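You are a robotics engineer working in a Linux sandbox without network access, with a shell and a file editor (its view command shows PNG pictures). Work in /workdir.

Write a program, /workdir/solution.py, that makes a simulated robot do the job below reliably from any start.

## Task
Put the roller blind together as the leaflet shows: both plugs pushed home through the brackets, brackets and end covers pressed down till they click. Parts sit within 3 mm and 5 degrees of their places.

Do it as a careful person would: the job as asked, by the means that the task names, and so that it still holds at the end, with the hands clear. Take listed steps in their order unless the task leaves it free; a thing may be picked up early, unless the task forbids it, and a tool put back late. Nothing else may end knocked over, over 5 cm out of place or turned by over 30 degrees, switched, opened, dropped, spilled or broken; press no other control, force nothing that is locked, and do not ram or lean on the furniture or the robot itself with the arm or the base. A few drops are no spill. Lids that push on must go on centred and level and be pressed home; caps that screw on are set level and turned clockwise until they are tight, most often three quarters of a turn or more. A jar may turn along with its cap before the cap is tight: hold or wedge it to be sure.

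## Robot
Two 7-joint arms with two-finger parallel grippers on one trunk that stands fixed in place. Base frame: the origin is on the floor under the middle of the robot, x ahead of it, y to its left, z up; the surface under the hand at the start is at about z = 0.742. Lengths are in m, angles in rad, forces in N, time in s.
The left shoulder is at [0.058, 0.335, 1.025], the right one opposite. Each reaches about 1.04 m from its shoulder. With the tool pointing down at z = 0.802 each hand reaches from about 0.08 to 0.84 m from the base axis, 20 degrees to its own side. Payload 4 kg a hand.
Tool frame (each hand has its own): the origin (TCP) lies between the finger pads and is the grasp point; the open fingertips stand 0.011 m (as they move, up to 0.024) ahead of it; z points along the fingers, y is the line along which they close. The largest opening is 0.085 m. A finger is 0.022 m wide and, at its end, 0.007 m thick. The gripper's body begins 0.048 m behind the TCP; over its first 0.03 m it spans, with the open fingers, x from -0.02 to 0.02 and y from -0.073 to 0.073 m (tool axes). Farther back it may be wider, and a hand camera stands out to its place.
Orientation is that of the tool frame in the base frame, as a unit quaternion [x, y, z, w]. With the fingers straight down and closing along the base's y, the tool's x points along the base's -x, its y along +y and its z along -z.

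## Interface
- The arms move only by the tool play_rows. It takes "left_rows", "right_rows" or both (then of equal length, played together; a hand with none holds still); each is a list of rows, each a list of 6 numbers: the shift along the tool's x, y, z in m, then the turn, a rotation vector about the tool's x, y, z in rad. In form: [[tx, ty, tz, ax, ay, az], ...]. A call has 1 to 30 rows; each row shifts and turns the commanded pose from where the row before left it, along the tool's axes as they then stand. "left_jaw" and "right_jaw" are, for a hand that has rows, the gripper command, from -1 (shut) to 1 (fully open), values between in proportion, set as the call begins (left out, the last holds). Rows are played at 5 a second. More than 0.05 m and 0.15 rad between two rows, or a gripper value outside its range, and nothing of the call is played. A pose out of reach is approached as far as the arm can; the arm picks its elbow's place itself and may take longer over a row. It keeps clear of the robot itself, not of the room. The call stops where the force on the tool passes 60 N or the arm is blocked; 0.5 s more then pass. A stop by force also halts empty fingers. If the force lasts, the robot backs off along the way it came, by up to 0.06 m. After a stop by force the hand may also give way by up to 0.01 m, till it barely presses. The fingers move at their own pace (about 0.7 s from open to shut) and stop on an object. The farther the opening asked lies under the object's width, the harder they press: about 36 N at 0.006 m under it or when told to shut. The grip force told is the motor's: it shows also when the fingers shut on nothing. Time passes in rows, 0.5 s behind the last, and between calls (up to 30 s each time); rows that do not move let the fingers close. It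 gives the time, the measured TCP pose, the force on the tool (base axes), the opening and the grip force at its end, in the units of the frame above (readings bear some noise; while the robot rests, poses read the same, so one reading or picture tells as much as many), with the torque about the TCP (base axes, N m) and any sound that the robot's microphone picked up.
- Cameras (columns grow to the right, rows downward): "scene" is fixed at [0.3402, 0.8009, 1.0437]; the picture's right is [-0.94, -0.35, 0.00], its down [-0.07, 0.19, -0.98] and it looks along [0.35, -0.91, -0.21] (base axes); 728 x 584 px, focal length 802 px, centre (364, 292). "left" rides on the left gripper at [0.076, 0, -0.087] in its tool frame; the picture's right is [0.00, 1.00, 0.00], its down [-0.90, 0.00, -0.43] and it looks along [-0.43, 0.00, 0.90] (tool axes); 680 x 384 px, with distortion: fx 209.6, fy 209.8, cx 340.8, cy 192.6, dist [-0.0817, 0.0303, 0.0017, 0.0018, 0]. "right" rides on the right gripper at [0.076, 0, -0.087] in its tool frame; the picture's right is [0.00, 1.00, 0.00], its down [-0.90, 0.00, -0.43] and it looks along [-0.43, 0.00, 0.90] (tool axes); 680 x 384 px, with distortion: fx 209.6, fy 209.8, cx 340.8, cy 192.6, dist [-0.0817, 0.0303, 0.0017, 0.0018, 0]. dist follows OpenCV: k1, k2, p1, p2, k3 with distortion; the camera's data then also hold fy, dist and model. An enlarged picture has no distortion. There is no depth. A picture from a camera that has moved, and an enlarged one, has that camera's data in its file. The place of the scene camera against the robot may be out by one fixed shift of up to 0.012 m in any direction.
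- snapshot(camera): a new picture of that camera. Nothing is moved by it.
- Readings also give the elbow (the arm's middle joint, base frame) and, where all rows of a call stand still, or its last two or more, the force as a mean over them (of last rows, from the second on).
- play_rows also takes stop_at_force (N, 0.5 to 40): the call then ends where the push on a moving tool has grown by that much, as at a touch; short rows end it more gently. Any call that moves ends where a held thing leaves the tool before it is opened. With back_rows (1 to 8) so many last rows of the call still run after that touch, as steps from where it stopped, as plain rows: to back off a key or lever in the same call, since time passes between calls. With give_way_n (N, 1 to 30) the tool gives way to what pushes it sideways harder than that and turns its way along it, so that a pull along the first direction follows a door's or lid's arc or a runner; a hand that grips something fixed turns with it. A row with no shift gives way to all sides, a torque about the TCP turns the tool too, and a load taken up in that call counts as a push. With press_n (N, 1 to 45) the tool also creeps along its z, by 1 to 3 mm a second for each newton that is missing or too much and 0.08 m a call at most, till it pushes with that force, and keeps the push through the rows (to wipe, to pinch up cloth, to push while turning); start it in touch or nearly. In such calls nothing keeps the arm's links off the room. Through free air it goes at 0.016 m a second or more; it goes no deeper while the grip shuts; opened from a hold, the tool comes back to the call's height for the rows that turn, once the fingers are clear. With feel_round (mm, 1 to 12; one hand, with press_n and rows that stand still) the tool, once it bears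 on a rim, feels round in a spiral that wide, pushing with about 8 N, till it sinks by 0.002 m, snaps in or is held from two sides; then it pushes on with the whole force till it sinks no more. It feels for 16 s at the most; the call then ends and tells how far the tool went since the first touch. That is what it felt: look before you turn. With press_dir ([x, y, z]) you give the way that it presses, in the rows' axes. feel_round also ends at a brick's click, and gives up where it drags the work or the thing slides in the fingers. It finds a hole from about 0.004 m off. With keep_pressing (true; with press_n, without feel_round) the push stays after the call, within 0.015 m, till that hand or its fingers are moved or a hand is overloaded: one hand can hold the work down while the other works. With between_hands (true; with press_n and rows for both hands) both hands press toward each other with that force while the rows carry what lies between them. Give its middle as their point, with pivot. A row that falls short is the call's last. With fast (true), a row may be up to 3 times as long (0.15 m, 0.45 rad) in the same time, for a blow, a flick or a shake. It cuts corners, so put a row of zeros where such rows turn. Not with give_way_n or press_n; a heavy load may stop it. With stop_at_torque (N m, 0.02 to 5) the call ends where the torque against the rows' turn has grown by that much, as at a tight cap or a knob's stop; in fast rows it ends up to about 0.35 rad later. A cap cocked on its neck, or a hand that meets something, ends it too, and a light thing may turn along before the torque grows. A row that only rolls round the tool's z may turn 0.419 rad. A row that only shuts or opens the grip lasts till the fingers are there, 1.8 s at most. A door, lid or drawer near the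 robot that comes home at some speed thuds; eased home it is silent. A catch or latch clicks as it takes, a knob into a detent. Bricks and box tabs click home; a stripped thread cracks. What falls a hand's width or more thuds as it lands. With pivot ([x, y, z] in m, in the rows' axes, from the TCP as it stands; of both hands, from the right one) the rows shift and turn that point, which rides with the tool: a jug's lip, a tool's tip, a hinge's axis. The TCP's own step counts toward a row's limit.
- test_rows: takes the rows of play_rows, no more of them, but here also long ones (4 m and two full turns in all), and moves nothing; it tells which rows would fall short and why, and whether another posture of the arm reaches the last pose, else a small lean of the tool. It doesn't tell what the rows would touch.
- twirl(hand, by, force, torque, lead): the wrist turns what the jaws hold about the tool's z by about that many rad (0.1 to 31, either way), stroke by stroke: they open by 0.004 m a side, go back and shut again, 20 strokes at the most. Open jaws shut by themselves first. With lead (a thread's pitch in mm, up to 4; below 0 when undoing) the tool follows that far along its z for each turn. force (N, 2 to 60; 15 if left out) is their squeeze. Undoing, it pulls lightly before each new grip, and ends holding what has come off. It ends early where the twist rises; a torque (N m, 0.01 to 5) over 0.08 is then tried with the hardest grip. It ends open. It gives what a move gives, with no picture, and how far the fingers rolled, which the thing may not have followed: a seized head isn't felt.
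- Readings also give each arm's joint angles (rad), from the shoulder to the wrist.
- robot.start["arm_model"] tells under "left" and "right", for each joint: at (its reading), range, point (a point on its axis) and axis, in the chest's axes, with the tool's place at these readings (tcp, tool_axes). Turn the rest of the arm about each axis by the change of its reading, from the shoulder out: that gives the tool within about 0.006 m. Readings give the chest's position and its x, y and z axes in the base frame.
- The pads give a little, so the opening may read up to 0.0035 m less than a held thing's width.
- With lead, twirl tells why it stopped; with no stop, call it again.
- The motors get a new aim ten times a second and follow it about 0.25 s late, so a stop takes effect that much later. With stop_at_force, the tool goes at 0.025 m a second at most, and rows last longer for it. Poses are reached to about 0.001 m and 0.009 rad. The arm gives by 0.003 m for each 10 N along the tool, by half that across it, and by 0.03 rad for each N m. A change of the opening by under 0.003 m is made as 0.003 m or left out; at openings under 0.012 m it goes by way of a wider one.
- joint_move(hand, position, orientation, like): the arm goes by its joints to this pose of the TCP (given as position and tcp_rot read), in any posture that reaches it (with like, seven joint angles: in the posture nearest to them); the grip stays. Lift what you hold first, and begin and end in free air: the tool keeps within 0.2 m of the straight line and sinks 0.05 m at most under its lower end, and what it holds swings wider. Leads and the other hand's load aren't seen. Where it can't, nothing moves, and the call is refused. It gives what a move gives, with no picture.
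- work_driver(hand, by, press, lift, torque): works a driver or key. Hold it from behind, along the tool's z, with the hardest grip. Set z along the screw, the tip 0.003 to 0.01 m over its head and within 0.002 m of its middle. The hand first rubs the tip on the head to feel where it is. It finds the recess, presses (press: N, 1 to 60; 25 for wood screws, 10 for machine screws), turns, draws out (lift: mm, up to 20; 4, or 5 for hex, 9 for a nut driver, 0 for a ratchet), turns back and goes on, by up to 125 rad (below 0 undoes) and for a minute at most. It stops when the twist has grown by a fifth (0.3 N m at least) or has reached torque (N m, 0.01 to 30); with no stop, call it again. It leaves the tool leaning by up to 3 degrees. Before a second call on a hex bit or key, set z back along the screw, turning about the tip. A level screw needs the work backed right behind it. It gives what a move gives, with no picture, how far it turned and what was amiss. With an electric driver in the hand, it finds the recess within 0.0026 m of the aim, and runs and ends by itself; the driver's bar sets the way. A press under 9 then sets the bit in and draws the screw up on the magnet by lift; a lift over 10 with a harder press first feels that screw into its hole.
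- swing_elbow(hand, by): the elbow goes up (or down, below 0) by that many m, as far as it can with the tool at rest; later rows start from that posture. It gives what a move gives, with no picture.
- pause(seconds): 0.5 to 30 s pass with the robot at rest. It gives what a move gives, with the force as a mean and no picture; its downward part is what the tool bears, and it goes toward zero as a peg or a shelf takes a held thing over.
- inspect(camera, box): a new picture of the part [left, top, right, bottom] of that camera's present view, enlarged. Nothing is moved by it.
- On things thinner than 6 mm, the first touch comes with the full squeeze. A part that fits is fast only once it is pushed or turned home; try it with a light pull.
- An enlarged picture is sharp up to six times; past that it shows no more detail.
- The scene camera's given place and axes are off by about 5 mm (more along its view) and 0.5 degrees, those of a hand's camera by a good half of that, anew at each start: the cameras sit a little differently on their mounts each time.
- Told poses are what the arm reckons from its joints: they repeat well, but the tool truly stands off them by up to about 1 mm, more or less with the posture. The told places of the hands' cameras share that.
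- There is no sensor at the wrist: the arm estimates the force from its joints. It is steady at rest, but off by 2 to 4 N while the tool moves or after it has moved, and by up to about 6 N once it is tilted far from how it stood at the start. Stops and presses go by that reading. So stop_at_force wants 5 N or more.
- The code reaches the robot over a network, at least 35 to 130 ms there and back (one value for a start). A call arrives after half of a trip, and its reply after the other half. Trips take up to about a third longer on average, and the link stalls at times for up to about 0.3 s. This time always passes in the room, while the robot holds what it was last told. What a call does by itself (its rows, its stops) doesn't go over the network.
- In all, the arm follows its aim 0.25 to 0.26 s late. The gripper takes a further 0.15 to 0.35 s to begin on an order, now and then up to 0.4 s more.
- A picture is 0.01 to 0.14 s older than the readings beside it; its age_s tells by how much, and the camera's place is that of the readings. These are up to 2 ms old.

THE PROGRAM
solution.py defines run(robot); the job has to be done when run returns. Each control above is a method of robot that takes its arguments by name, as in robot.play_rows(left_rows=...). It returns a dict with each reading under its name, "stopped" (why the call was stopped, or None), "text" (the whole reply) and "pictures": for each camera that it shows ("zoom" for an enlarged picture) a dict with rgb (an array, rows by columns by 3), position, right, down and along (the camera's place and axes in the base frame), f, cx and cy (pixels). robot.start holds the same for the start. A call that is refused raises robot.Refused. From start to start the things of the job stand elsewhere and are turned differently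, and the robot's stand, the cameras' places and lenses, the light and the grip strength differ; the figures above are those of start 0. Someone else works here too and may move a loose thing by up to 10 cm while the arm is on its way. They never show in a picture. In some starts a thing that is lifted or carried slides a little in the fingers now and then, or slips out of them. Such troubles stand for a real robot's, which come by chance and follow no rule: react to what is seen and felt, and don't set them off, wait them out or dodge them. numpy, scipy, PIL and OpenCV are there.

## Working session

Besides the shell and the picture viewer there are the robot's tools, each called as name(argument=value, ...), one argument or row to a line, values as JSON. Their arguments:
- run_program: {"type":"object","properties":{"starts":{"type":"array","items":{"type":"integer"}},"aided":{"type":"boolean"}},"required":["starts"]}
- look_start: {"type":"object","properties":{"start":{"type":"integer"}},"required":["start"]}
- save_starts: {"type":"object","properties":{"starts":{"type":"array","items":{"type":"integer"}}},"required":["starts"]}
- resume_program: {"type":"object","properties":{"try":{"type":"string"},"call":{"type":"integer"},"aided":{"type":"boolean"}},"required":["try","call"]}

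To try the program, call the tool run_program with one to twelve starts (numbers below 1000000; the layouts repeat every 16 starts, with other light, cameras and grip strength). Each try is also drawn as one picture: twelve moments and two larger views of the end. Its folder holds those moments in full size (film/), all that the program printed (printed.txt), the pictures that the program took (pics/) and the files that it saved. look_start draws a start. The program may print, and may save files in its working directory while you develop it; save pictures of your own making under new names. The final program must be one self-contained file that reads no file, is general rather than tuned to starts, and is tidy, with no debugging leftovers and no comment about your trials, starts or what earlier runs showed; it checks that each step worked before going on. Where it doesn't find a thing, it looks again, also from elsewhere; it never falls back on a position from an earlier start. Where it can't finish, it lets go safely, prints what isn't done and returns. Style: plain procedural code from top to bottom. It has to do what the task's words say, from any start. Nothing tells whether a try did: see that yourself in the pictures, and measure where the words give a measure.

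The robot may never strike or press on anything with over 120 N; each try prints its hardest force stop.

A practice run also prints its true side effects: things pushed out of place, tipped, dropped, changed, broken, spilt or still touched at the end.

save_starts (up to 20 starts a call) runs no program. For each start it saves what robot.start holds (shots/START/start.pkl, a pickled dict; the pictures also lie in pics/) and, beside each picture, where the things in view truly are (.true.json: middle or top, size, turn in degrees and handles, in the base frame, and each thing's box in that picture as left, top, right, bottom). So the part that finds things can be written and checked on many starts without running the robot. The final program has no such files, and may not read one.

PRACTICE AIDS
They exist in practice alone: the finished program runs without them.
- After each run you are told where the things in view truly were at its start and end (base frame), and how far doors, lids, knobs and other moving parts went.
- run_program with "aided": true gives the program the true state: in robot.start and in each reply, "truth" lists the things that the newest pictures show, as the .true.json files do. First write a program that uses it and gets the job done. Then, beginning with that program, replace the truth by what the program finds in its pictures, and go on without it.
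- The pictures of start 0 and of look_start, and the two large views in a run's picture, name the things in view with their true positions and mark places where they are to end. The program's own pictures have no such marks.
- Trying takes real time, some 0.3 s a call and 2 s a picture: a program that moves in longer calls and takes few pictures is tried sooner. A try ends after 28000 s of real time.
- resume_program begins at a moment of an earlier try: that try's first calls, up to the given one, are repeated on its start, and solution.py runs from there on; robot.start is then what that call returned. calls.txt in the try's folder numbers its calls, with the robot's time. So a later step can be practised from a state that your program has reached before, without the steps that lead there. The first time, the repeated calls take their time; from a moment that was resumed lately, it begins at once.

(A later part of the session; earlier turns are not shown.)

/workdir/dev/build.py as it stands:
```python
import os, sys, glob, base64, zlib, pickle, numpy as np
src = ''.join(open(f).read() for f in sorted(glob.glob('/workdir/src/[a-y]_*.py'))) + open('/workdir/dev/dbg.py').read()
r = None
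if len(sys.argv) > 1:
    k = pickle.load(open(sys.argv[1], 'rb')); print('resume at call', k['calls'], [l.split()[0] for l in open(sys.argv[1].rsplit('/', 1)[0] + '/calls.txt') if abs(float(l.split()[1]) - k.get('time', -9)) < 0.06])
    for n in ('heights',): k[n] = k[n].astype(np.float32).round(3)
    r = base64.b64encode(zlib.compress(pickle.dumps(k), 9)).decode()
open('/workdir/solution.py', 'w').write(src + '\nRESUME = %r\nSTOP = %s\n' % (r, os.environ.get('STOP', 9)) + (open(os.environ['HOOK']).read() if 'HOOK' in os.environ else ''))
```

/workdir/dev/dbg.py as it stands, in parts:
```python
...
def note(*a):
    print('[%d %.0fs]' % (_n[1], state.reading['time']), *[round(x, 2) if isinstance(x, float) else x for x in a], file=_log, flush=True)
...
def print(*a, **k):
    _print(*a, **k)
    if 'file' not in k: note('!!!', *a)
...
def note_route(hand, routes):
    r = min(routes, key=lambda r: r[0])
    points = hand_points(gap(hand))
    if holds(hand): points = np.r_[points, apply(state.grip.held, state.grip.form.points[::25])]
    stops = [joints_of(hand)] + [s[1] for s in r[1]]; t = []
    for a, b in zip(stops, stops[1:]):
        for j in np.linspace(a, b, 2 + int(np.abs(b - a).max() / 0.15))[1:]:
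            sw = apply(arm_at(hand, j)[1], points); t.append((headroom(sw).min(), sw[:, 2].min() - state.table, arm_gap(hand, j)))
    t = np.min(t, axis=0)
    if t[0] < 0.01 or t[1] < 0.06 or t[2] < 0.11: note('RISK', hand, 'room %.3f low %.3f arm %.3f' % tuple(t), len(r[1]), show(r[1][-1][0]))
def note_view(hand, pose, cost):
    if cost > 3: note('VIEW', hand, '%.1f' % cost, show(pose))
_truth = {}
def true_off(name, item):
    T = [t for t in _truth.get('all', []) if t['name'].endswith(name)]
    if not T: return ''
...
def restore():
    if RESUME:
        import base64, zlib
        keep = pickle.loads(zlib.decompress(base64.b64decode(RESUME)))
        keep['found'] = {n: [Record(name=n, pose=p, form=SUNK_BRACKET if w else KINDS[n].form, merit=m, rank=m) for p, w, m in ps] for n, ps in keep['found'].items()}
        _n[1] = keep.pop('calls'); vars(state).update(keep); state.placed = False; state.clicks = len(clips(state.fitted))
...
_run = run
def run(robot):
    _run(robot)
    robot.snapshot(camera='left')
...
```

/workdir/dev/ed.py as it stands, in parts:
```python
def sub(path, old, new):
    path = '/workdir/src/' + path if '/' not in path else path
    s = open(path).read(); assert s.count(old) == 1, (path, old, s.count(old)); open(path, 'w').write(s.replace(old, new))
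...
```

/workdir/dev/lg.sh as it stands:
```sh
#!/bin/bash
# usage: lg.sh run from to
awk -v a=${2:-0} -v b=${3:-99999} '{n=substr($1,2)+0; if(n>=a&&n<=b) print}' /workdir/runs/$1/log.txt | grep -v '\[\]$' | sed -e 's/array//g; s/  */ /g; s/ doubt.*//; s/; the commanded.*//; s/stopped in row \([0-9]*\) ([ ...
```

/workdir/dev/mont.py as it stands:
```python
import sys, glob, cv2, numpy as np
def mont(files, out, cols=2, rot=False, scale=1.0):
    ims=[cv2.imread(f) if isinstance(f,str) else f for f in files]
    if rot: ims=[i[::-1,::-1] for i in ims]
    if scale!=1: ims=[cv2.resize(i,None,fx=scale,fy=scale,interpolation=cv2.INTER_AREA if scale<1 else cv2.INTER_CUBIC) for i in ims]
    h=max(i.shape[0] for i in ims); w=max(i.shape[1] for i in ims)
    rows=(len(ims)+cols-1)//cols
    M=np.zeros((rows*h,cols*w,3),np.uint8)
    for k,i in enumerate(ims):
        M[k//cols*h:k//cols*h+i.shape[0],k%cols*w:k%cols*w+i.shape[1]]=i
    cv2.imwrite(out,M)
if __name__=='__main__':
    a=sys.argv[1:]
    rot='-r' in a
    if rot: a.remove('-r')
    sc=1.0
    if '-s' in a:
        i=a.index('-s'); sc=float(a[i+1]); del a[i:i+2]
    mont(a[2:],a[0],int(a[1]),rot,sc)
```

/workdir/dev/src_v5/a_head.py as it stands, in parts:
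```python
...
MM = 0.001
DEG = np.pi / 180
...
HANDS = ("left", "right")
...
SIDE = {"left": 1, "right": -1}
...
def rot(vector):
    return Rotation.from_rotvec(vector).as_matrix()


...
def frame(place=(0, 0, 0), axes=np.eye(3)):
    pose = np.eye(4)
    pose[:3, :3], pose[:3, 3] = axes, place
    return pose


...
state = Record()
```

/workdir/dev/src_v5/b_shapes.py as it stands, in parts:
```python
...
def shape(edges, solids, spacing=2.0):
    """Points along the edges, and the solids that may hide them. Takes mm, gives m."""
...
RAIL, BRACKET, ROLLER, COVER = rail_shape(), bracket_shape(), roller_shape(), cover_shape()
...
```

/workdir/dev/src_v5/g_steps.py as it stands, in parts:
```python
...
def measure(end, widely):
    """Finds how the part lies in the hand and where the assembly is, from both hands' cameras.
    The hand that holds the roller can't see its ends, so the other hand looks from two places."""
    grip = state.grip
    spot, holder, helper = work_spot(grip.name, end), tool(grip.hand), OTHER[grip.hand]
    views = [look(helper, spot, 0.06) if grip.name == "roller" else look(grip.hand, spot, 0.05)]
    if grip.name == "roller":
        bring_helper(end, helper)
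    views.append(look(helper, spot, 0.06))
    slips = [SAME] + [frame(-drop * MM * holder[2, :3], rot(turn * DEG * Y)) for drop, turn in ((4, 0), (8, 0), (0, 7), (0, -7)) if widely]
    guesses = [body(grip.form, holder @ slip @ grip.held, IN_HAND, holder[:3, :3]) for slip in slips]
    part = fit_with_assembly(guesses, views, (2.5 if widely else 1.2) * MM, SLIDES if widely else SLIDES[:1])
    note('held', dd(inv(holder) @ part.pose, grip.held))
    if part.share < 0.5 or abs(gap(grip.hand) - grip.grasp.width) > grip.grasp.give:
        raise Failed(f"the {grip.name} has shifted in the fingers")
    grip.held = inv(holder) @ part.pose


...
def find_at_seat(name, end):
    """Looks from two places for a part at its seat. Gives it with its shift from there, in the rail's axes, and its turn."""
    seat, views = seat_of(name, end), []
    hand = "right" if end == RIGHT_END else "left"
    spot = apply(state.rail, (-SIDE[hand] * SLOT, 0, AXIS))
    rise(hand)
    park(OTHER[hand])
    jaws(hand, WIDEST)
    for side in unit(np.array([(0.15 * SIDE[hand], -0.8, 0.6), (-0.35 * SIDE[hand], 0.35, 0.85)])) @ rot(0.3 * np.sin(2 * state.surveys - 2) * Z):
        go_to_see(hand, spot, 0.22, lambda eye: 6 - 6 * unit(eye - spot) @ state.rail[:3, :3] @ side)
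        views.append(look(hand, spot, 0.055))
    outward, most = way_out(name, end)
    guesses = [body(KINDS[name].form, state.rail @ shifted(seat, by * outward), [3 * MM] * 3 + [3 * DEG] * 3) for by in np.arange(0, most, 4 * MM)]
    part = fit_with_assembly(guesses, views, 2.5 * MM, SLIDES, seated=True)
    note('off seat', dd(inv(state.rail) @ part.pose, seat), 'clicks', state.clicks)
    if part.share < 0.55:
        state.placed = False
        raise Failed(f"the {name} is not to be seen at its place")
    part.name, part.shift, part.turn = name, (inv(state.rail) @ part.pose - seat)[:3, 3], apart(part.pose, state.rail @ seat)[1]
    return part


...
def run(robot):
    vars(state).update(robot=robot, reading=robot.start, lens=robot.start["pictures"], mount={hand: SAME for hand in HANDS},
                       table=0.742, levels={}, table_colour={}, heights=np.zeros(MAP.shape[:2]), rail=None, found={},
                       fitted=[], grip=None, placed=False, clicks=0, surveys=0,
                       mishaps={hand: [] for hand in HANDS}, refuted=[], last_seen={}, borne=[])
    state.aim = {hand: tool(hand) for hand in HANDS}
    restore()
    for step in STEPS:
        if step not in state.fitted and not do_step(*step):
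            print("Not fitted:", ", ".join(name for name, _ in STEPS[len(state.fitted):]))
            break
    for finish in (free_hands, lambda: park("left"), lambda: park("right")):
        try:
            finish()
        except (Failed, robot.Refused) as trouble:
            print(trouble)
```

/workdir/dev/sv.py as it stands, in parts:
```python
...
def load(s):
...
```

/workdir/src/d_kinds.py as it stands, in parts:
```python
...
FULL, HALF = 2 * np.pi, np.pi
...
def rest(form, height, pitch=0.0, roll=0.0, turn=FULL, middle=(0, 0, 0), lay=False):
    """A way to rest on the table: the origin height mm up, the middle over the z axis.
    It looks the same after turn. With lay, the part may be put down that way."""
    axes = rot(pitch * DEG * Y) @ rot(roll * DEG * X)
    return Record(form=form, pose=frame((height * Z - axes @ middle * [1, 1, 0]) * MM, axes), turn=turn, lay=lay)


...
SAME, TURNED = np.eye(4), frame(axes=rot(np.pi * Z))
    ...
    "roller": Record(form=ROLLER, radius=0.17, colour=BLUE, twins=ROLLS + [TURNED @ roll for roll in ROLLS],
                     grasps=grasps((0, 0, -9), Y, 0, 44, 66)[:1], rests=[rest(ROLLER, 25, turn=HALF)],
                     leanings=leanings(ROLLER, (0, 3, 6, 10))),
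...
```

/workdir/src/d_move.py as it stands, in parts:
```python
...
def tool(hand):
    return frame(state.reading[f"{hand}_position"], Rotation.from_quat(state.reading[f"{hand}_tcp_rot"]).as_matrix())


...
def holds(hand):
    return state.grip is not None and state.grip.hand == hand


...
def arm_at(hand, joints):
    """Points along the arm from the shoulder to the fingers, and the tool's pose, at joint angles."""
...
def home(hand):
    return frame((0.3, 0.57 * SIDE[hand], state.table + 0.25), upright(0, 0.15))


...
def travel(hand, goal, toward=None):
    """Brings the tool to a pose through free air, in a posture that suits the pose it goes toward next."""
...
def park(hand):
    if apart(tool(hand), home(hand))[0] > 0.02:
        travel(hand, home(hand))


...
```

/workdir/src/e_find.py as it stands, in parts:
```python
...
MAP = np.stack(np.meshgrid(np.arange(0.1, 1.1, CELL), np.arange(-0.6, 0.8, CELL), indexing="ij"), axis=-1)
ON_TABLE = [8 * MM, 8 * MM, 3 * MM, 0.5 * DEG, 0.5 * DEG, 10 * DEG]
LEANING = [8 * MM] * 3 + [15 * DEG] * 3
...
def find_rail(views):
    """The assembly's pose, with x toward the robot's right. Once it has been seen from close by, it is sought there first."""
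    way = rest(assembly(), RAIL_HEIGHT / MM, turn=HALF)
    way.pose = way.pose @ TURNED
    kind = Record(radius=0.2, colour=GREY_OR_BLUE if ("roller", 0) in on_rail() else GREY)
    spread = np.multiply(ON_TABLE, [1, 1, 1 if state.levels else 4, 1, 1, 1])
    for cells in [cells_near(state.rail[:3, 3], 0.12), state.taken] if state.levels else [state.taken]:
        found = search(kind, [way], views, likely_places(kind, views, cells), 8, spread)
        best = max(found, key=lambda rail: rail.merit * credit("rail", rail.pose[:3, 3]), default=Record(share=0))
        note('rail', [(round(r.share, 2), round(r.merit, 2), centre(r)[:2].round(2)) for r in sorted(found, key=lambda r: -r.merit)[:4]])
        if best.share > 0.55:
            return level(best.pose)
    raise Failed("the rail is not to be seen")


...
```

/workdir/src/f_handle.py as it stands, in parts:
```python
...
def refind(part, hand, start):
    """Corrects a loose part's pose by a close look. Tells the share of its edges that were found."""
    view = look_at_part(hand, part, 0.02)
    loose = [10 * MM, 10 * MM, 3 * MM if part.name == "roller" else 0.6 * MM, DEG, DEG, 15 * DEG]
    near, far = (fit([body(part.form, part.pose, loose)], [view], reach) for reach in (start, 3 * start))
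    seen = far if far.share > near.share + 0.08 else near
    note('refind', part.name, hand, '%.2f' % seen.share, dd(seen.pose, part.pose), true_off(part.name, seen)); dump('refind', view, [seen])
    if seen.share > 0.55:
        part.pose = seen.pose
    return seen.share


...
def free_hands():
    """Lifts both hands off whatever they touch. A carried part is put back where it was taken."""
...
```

```bash
cd /workdir && for s in 43 48 56; do echo == $s; W=95 dev/lg.sh 043_start$s | grep -E "!!! T[^j]*$|off seat|press [0-9]+ .*heard|examine|\* .*pop" | sed -E 's/F \[.*heard/heard/; s/\]\[.*\] clicks/] clicks/; s/ [0-9]+s\]/]/' | tr '\n' ';' | sed 's/off seat //g; s/clicks /c/g'; echo; done;  W=170 dev/lg.sh 043_start48 45 75;  W=170 dev/lg.sh 043_start43 | grep -B5 -A3 "missed the roller"
```

```text
== 43
[108] [-0.3 -0.3 0.8] c0;[114] press 16 heard: snap;[121] [-0.2 -0. -0.5] c1;[179] [-0.1 -0.4 0.8] c1;[184] press 16 heard: snap;[191] [-0.2 -0.1 -0.6] c2;[206] !!! Trying again: the fingers missed the roller;[269] [-0.7 0.1 1.1] c2;[334] [-10.2 0.6 -0.2] c2;[371] [ 0. 0.2 -0.6] c2;[434] [ 4.4 0.3 -0.3] c2;[465] [0.2 0.2 0. ] c2;[549] [-0.6 0. 1.8] c2;[557] press 24 heard: snap;[564] [-0.8 0.2 0.7] c3;[651] [0.2 0.3 2.1] c3;[659] press 24 heard: snap;[666] [ 0.5 -0. 0.8] c4;
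== 48
[64] !!! Trying again: the bracket has shifted in the fingers;[100] examine bracket 0.74 0.49 L34 [749.5 220.4 759.1] [-83.8 -0.3 15.2] true[ 0.7 0. -0.;[154] [-0.2 0.5 1.2] c0;[159] press 16 heard: snap;[168] [-0.1 0.2 0. ] c1;[222] [-0.3 0.1 0.8] c1;[227] press 16 heard: snap;[236] [-0.3 0.2 -0.3] c2;[286] [-0.1 0.5 1.3] c2;[353] [-10.1 0.1 0.2] c2;[387] [0.1 0.1 0.1] c2;[398] examine idle plug 0.75 0.53 L34 [ 651.4 -245.9 761.5] [75.9 14.5 0.1] true[-0.7 -0.4;[458] [ 5.5 0.3 -0.2] c2;[490] [ 0.5 0.7 -0.2] c2;[527] !!! Trying again: the cover slipped out of the fingers;[606] [0.1 0.2 1.8] c2;[612] press 24 heard: snap;[621] [-0.3 0.1 0.5] c3;[699] [0.7 0.3 1.8] c3;[706] press 24 heard: snap;[715] [ 0.5 -0. 0.7] c4;
== 56
[110] [-0. 0.1 1.3] c0;[122] [-0. -0.2 0.1] c1;[176] [0.1 0.1 3.7] c1;[209] press 10 heard: snap;[220] [-0.1 0.2 -0.3] c2;[268] [-0.5 0.2 0.6] c2;[281] !!! Trying again: the spring plug slipped out of the fingers;[362] [-8.2 0.2 -0.1] c2;[395] [ 0.5 0. -0.1] c2;[460] [ 5.7 0.4 -0.6] c2;[491] [ 0.3 0.2 -0.2] c2;[552] [-1. -0. 2.5] c2;[559] press 16 heard: snap;[566] [-0.9 -0.2 1.3] c3;[639] [ 0.6 -0.1 2. ] c3;[646] press 24 heard: snap;[653] [0.4 0. 0.8] c4;
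[46 111s] calibrated right 5 0.9 [645.8 35.9 753.8] [-90.5 -0. 0. ] [-1.1 3.7 6.8] [ 0.4 -0.2 0.4]
[46 111s] bracket [(0.81, 0.65, 0.64, ([0.75, 0.17])), (0.83, 0.61, 0.61, ([0.75, 0.22])), (0.6, 0.28, 0.24, ([ 0.61, -0.36])), (0.42, 0.09, 0.09, ([0.75, 0.2 ]))]
[46 111s] roller [(0.9, 0.74, 0.74, ([0.51, 0.07])), (0.76, 0.29, 0.29, ([0.83, 0.05])), (0.52, 0.19, 0.19, ([0.64, 0.01])), (0.48, 0.15, 0.15, ([0.64, 0.06]))]
[46 111s] spring plug [(0.64, 0.39, 0.38, ([0.69, 0.34]))]
[46 111s] idle plug [(0.79, 0.58, 0.57, ([ 0.65, -0.24]))]
[46 111s] cover [(0.87, 0.74, 0.74, ([0.74, 0.05])), (0.82, 0.55, 0.55, ([ 0.73, -0.17])), (0.39, 0.09, 0.09, ([0.54, 0.2 ]))]
[49 143s] refind bracket left 0.83 [-0.5 -0. 0.1][ 0.1 0.2 -0.2] true[0.1 0.2 4.6]
[49 143s] plan bracket left [2] cost 0.04 None
[53 150s] refind bracket left 0.87 [-0.5 0. 0.1][ 0.3 -0. -0.5] true[-0.5 0.2 4.7]
[55 154s] down [-0.1 0.4 -0.2][-0.2 -0.1 0.1] F [ 0.3 -0.4 2.9] gap 30.0
[56 155s] grip [-0.1 0.4 -0.2][-0.2 -0.1 0.1] F [0.4 0.3 2.2] gap 6.0
[60 163s] VIEW right 3.0 [549.1 59.6 847.9] [ -30.5 11.5 -153.2]
[64 172s] fit 0.43 0.74 rail [0.4 0.2 0. ][ 0. -0. 0.3] ERR rail [-0.1 0.2 -0.1] part [-0.2 -1.3 0.5] tilt 16
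[64 172s] held [-2.4 0.4 11.6][-0.2 6.6 -0.7]
[64 172s] !!! Trying again: the bracket has shifted in the fingers
[72 196s] laid [ 0.3 0.4 15.4][ 0.2 -0.2 -0. ] F [ 0.7 -1.2 0.1] gap 6.0 stop9: touch
[195 513s] plan roller right [0] cost 0.03 None
[197 520s] RISK right room -0.020 low 0.116 arm 0.323 3 [315.2 118.7 888. ] [ 88.2 0.1 -170.1]
[202 532s] refind roller right 0.92 [ 0.9 0.8 14.8][ 0.2 -0.2 -0.5] true[ 4.9 3.6 21.1]
[204 536s] down [0.5 0.1 0.2][-0. 0.3 0.1] F [1. 0.6 0.9] gap 66.4
[205 538s] grip [-0.1 0.3 0.9][-0. 0.3 0.1] F [-0.3 0.5 1.7] gap 34.3
[206 539s] !!! Trying again: the fingers missed the roller
[221 568s] rail [(0.75, 0.42, ([0.41, 0.09])), (0.53, 0.21, ([0.41, 0.11])), (0.56, 0.18, ([0.41, 0.05])), (0.46, 0.12, ([ 0.41, -0.02]))]
[221 568s] roller [(0.9, 0.73, 0.73, ([0.31, 0.12])), (0.63, 0.29, 0.29, ([0.31, 0.02])), (0.45, 0.13, 0.13, ([0.42, 0.1 ])), (0.44, 0.12, 0.12, ([0.41, 0.04]))]
[221 568s] RISK right room -0.007 low 0.238 arm 0.509 1 [ 300. -570. 998.] [ 0. -8.6 180. ]
```

```bash
cd /workdir && grep -h "refind roller" runs/04[13]_*/log.txt | cut -c1-110 | sed -E 's/ +/ /g; s/\]\[[^]]*\]/]/' | cut -d' ' -f5- | tr '\n' ';'; python3 dev/mont.py /tmp/m.jpg 2 runs/043_start43/dbg_*c{195,202}_*.jpg; cp -r runs/043_start48 runs/043_start43 keep/
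```

```text
right 0.95 [-1.3 -0.1 -1.8] true[0.7 0.9 1.4];right 0.98 [1. 0.6 0.5] true[1.8 1.5 1.9];left 0.94 [-0. -1.6 -1.9] true[ 0.9 -1.7 0. ];right 0.99 [-0.5 0.6 1.2] true[ 0.4 -1.2 1.2];right 0.95 [-2.1 -0.1 -1.8] true[-1. 1. -0.6];right 0.99 [1.3 0.5 1.2] true[0.3 1.5 0.6];left 0.93 [-1. -1.7 -2.4] true[ 0.3 -0.8 0.3];left 0.98 [ 0.1 -0.8 1. ] true[ 0.4 -1.6 1.3];right 0.96 [-2.3 0. -1.2] true[-1.4 1.3 0.2];right 0.98 [1.1 0.4 0.7] true[-0.2 1.6 0.9];left 0.94 [ 0.5 -1.3 -2.4] true[ 0.4 -0.3 -0.1];right 0.98 [-1.1 1. 1.7] true[-0.7 0.7 1.6];left 0.93 [ 0.9 -0.5 -0.8] true[ 1.2 -0.1 1.1];right 0.98 [-0.8 0.5 0.1] true[0.5 0.4 1.2];left 0.94 [ 0.1 -0.9 -0.8] true[ 0.7 -0.6 0.4];left 0.98 [-0.1 -1. 1.8] true[ 0.6 -1.6 2.2];left 0.27 [ 3.7 1.1 -0.6] true[-293.8 202.6 9.9];right 0.84 [-0.9 2.6 0.6] true[-202.9 190.2 -7.9];right 0.94 [-1.9 -0.2 -0.6] true[-0.2 -0.2 0.7];left 0.99 [ 0.2 -0.5 0.2] true[-0. -0.7 0.9];right 0.94 [-1.3 0.9 -0.9] true[0.4 1.6 0.7];right 0.99 [1.1 0.5 0.5] true[1.5 2. 1.2];left 0.88 [1.7 2.3 0.8] true[4.1 2.8 6.3];right 0.92 [ 0.9 0.8 14.8] true[ 4.9 3.6 21.1];left 0.88 [2. 3. 0.3] true[4.3 2.9 6.2];right 0.99 [-4.2 0.6 -3.4] true[0.1 3.6 2.8];right 0.92 [-2.9 -0.1 -2.6] true[-1.1 0.2 -1.1];right 0.98 [1.2 0.6 1.4] true[0.1 0.9 0.3];left 0.89 [ 0.8 -0.3 -0.5] true[2.6 0.3 0.6];right 0.98 [-1.7 0.4 0.2] true[0.9 0.7 0.8];
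```

View /tmp/m.jpg

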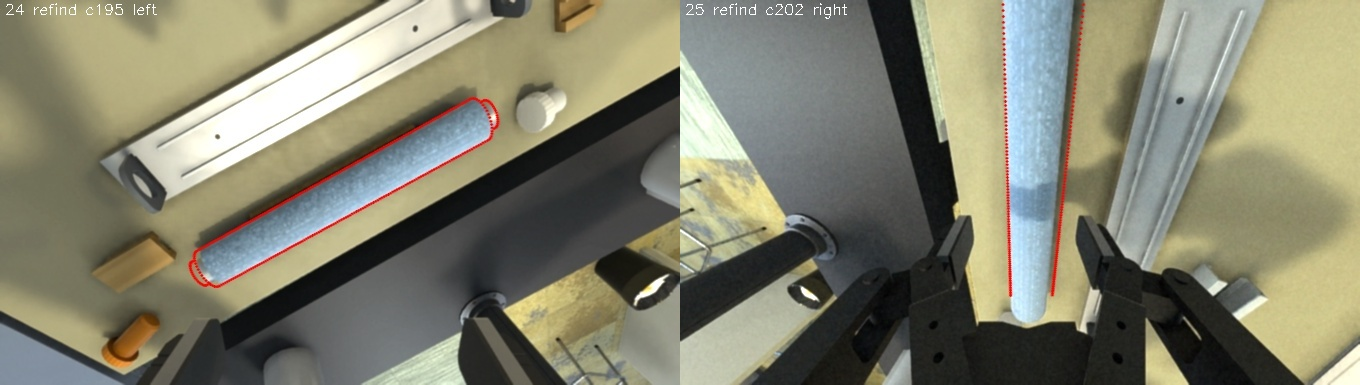

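```bash
cd /workdir && cat > /tmp/e.py <<'E'
exec(open('/workdir/dev/ed.py').read())
sub('e_find.py', "ON_TABLE = [8 * MM, 8 * MM, 3 * MM,", "ON_TABLE = [8 * MM, 8 * MM, 0.4 * MM,")
sub('e_find.py', "[1, 1, 1 if state.levels else 4, 1, 1, 1]", "[1, 1, 1 if state.levels else 30, 1, 1, 1]")
sub('f_handle.py', '3 * MM if part.name == "roller" else 0.6 * MM, DEG', '(0.2 if part.name == "roller" else 0.6) * MM, DEG')
sub('d_kinds.py', 'rest(ROLLER, 25, turn=HALF)', 'rest(ROLLER, 24.5, turn=HALF)')
sub('g_steps.py', '''    slips = [SAME] + [frame(-drop * MM * holder[2, :3], rot(turn * DEG * Y)) for drop, turn in ((4, 0), (8, 0), (0, 7), (0, -7)) if widely]
''', '''    slips = [frame(-drop * MM * holder[2, :3], rot(turn * DEG * Y)) for drop in (0, 4, 8, 12) for turn in (0, 7, -7, 14, -14)] if widely else [SAME]
''')
E
python3 /tmp/e.py; (python3 dev/t11.py 0 1 2 3 4 5 6 7 > /tmp/a.txt 2>&1 & python3 dev/t11.py 8 9 10 11 12 13 14 15 > /tmp/b.txt 2>&1; wait); cut -d'|' -f2- /tmp/a.txt /tmp/b.txt; cut -d' ' -f1-6 /tmp/a.txt /tmp/b.txt | tr '\n' ';'
```

```text
 bra 0.54 0.45 x0.21 | rol 0.73 x0.31 | spr 0.52 x0.13 | idl 0.64 x0.10 | cov 0.79 0.64 x0.14 25s
 bra 0.52 0.34 x0.20 | rol 0.74 x0.37 | spr 0.51 x0.15 | idl 0.61 x0.15 | cov 0.82 0.69 x0.28 39s
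 bra 0.41 0.36 x0.33 | rol 0.77 x0.19 | spr 0.45 x0.09 | idl 0.58 x0.19 | cov 0.76 0.71 x0.23 41s
 bra 0.45 0.45 | rol 0.76 x0.45 | spr 0.38 | idl 0.51 | cov 0.71 0.56 x0.10 23s
 bra 0.49 0.48 x0.28 | rol 0.82 x0.35 | spr 0.54 | idl 0.62 | cov 0.76 0.72 x0.20 29s
 bra 0.54 0.52 x0.18 | rol 0.76 x0.35 | spr 0.62 | idl 0.56 | cov 0.78 0.60 x0.23 27s
 bra 0.62 0.56 x0.17 | rol 0.76 x0.33 | spr 0.49 | idl 0.59 x0.12 | cov 0.64 0.53 x0.11 23s
 bra 0.55 0.55 x0.14 | rol 0.72 x0.34 | spr 0.47 | idl 0.53 x0.12 | cov 0.74 0.69 x0.29 24s
 bra 0.47 0.39 x0.20 | rol 0.73 x0.44 | spr 0.35 x0.14 | idl 0.60 | cov 0.83 0.76 x0.17 34s
 bra 0.39 0.28 x0.13 | rol 0.78 x0.41 | spr 0.47 x0.13 | idl 0.49 x0.11 | cov 0.77 0.75 x0.30 37s
 bra 0.57 0.48 x0.36 | rol 0.70 x0.31 | spr 0.53 | idl 0.66 x0.22 | cov 0.69 0.64 x0.16 28s
 bra 0.61 0.45 x0.20 | rol 0.73 x0.34 | spr 0.77 x0.17 | idl 0.59 x0.15 | cov 0.66 0.55 x0.32 27s
 bra 0.48 0.42 x0.26 | rol 0.75 x0.37 | spr 0.31 x0.15 | idl 0.62 x0.18 | cov 0.88 0.75 x0.24 30s
 bra 0.45 0.42 x0.16 | rol 0.75 x0.26 | spr 0.56 x0.09 | idl 0.52 x0.16 | cov 0.69 0.57 24s
 bra 0.41 0.36 x0.27 | rol 0.73 x0.22 | spr 0.47 x0.13 | idl 0.60 | cov 0.70 0.68 x0.22 40s
 bra 0.47 0.40 x0.12 | rol 0.72 x0.40 | spr 0.59 | idl 0.50 x0.14 | cov 0.82 0.81 x0.19 29s
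0 rail err 2 0.75/0.51 0.65/0.39;1 rail err 1 0.80/0.61 0.62/0.35;2 rail err 2 0.70/0.46 0.62/0.33;3 rail err 6 0.71/0.46 0.52/0.21;4 rail err 5 0.75/0.55 0.65/0.39;5 rail err 6 0.67/0.41 0.60/0.30;6 rail err 1 0.78/0.58 0.63/0.34;7 rail err 2 0.77/0.59 0.65/0.37;8 rail err 2 0.74/0.47 0.60/0.23;9 rail err 5 0.67/0.43 0.60/0.20;10 rail err 3 0.80/0.60 0.63/0.32;11 rail err 2 0.71/0.45 0.59/0.29;12 rail err 2 0.72/0.51 0.57/0.29;13 rail err 2 0.74/0.50 0.58/0.27;14 rail err 3 0.73/0.49 0.59/0.29;15 rail err 2 0.81/0.61 0.69/0.43;
```

```bash
cd /workdir && ls runs/043_start48/film; python3 -c "
import cv2; im=cv2.imread('runs/043_start48/film.png'); print(im.shape); cv2.imwrite('/tmp/m.jpg', im[int(im.shape[0]*0.55):])"; cat start0/pics/000_scene.true.json 2>/dev/null | head -c 600
```

```text
00_0s.png
01_64s.png
02_110s.png
03_184s.png
04_276s.png
05_398s.png
06_549s.png
07_762s.png
08_1056s.png
09_1250s.png
10_1463s.png
11_1658s.png
(1000, 1280, 3)
```

View /tmp/m.jpg

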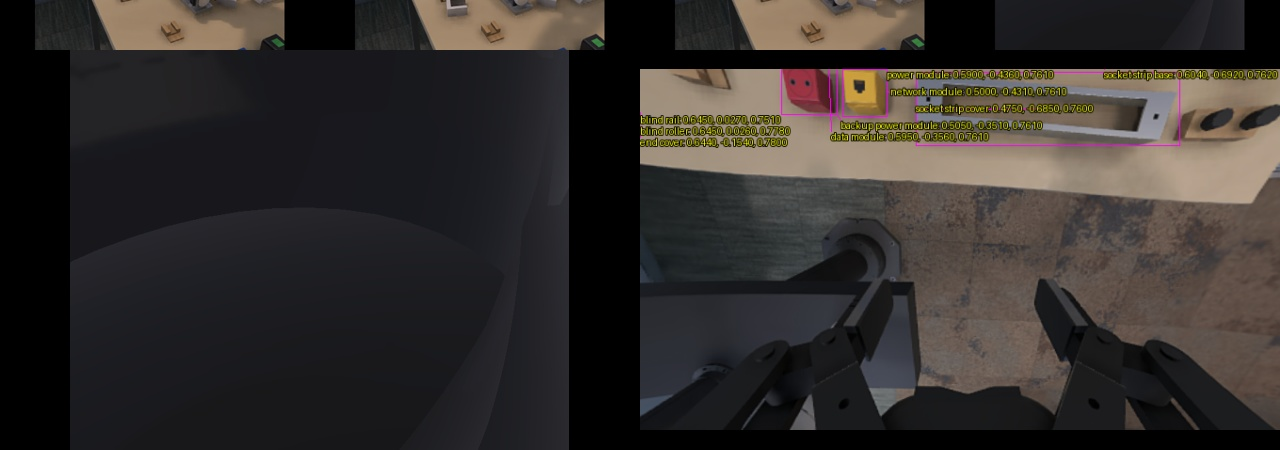

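```bash
cd /workdir && cat > /tmp/e.py <<'E'
exec(open('/workdir/dev/ed.py').read())
sub('g_steps.py', '''    state.aim = {hand: tool(hand) for hand in HANDS}
    restore()''', '''    state.aim = {hand: tool(hand) for hand in HANDS}
    start = dict(state.aim)
    restore()''')
sub('g_steps.py', '''    for finish in (free_hands, lambda: park("left"), lambda: park("right")):
        try:
            finish()
        except (Failed, robot.Refused) as trouble:
            print(trouble)''', '''    withdraw(start)''')
sub('g_steps.py', '''def run(robot):''', '''def withdraw(poses):
    """Empties the hands and brings them to poses clear of the work."""
    for attempt in range(3):
        try:
            free_hands()
            for hand in sorted(HANDS, key=lambda hand: SIDE[hand] * tool(hand)[1, 3]):
                travel(hand, home(hand) if attempt > 0 else poses[hand])
            return
        except (Failed, state.robot.Refused) as trouble:
            print(f"While withdrawing: {trouble}")


def run(robot):''')
sub('/workdir/dev/dbg.py', '''    t = np.min(t, axis=0)
''', '''    t = np.min(t, axis=0)
    if holds(hand):
        hull = cv2.convexHull(np.float32(state.borne)[:, :2].copy())
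        P = np.array([arm_at(hand, j)[1][:3, 3] for a, b in zip(stops, stops[1:]) for j in np.linspace(a, b, 12)])
        out = [-cv2.pointPolygonTest(hull, p[:2].tolist(), True) for p in P]
        note('CARRY', state.grip.name, 'out %.2f' % max(out), P[np.argmax(out)], 'high %.2f' % (P[:, 2].max() - state.table), 'legs', len(r[1]))
''')
E
python3 /tmp/e.py; python3 dev/build.py; python3 - <<'E'
import pickle, glob, numpy as np
P = np.array([[*d['left_position'], *d['right_position']] for d in (pickle.load(open(f, 'rb')) for f in glob.glob('/workdir/shots/*/start.pkl'))])
print(len(P), P.min(0), P.max(0))
E
```

```text
76 [ 0.396   0.2302  0.9688  0.3692 -0.5032  0.9543] [0.5844 0.6169 1.0942 0.5371 0.0728 1.0951]
```

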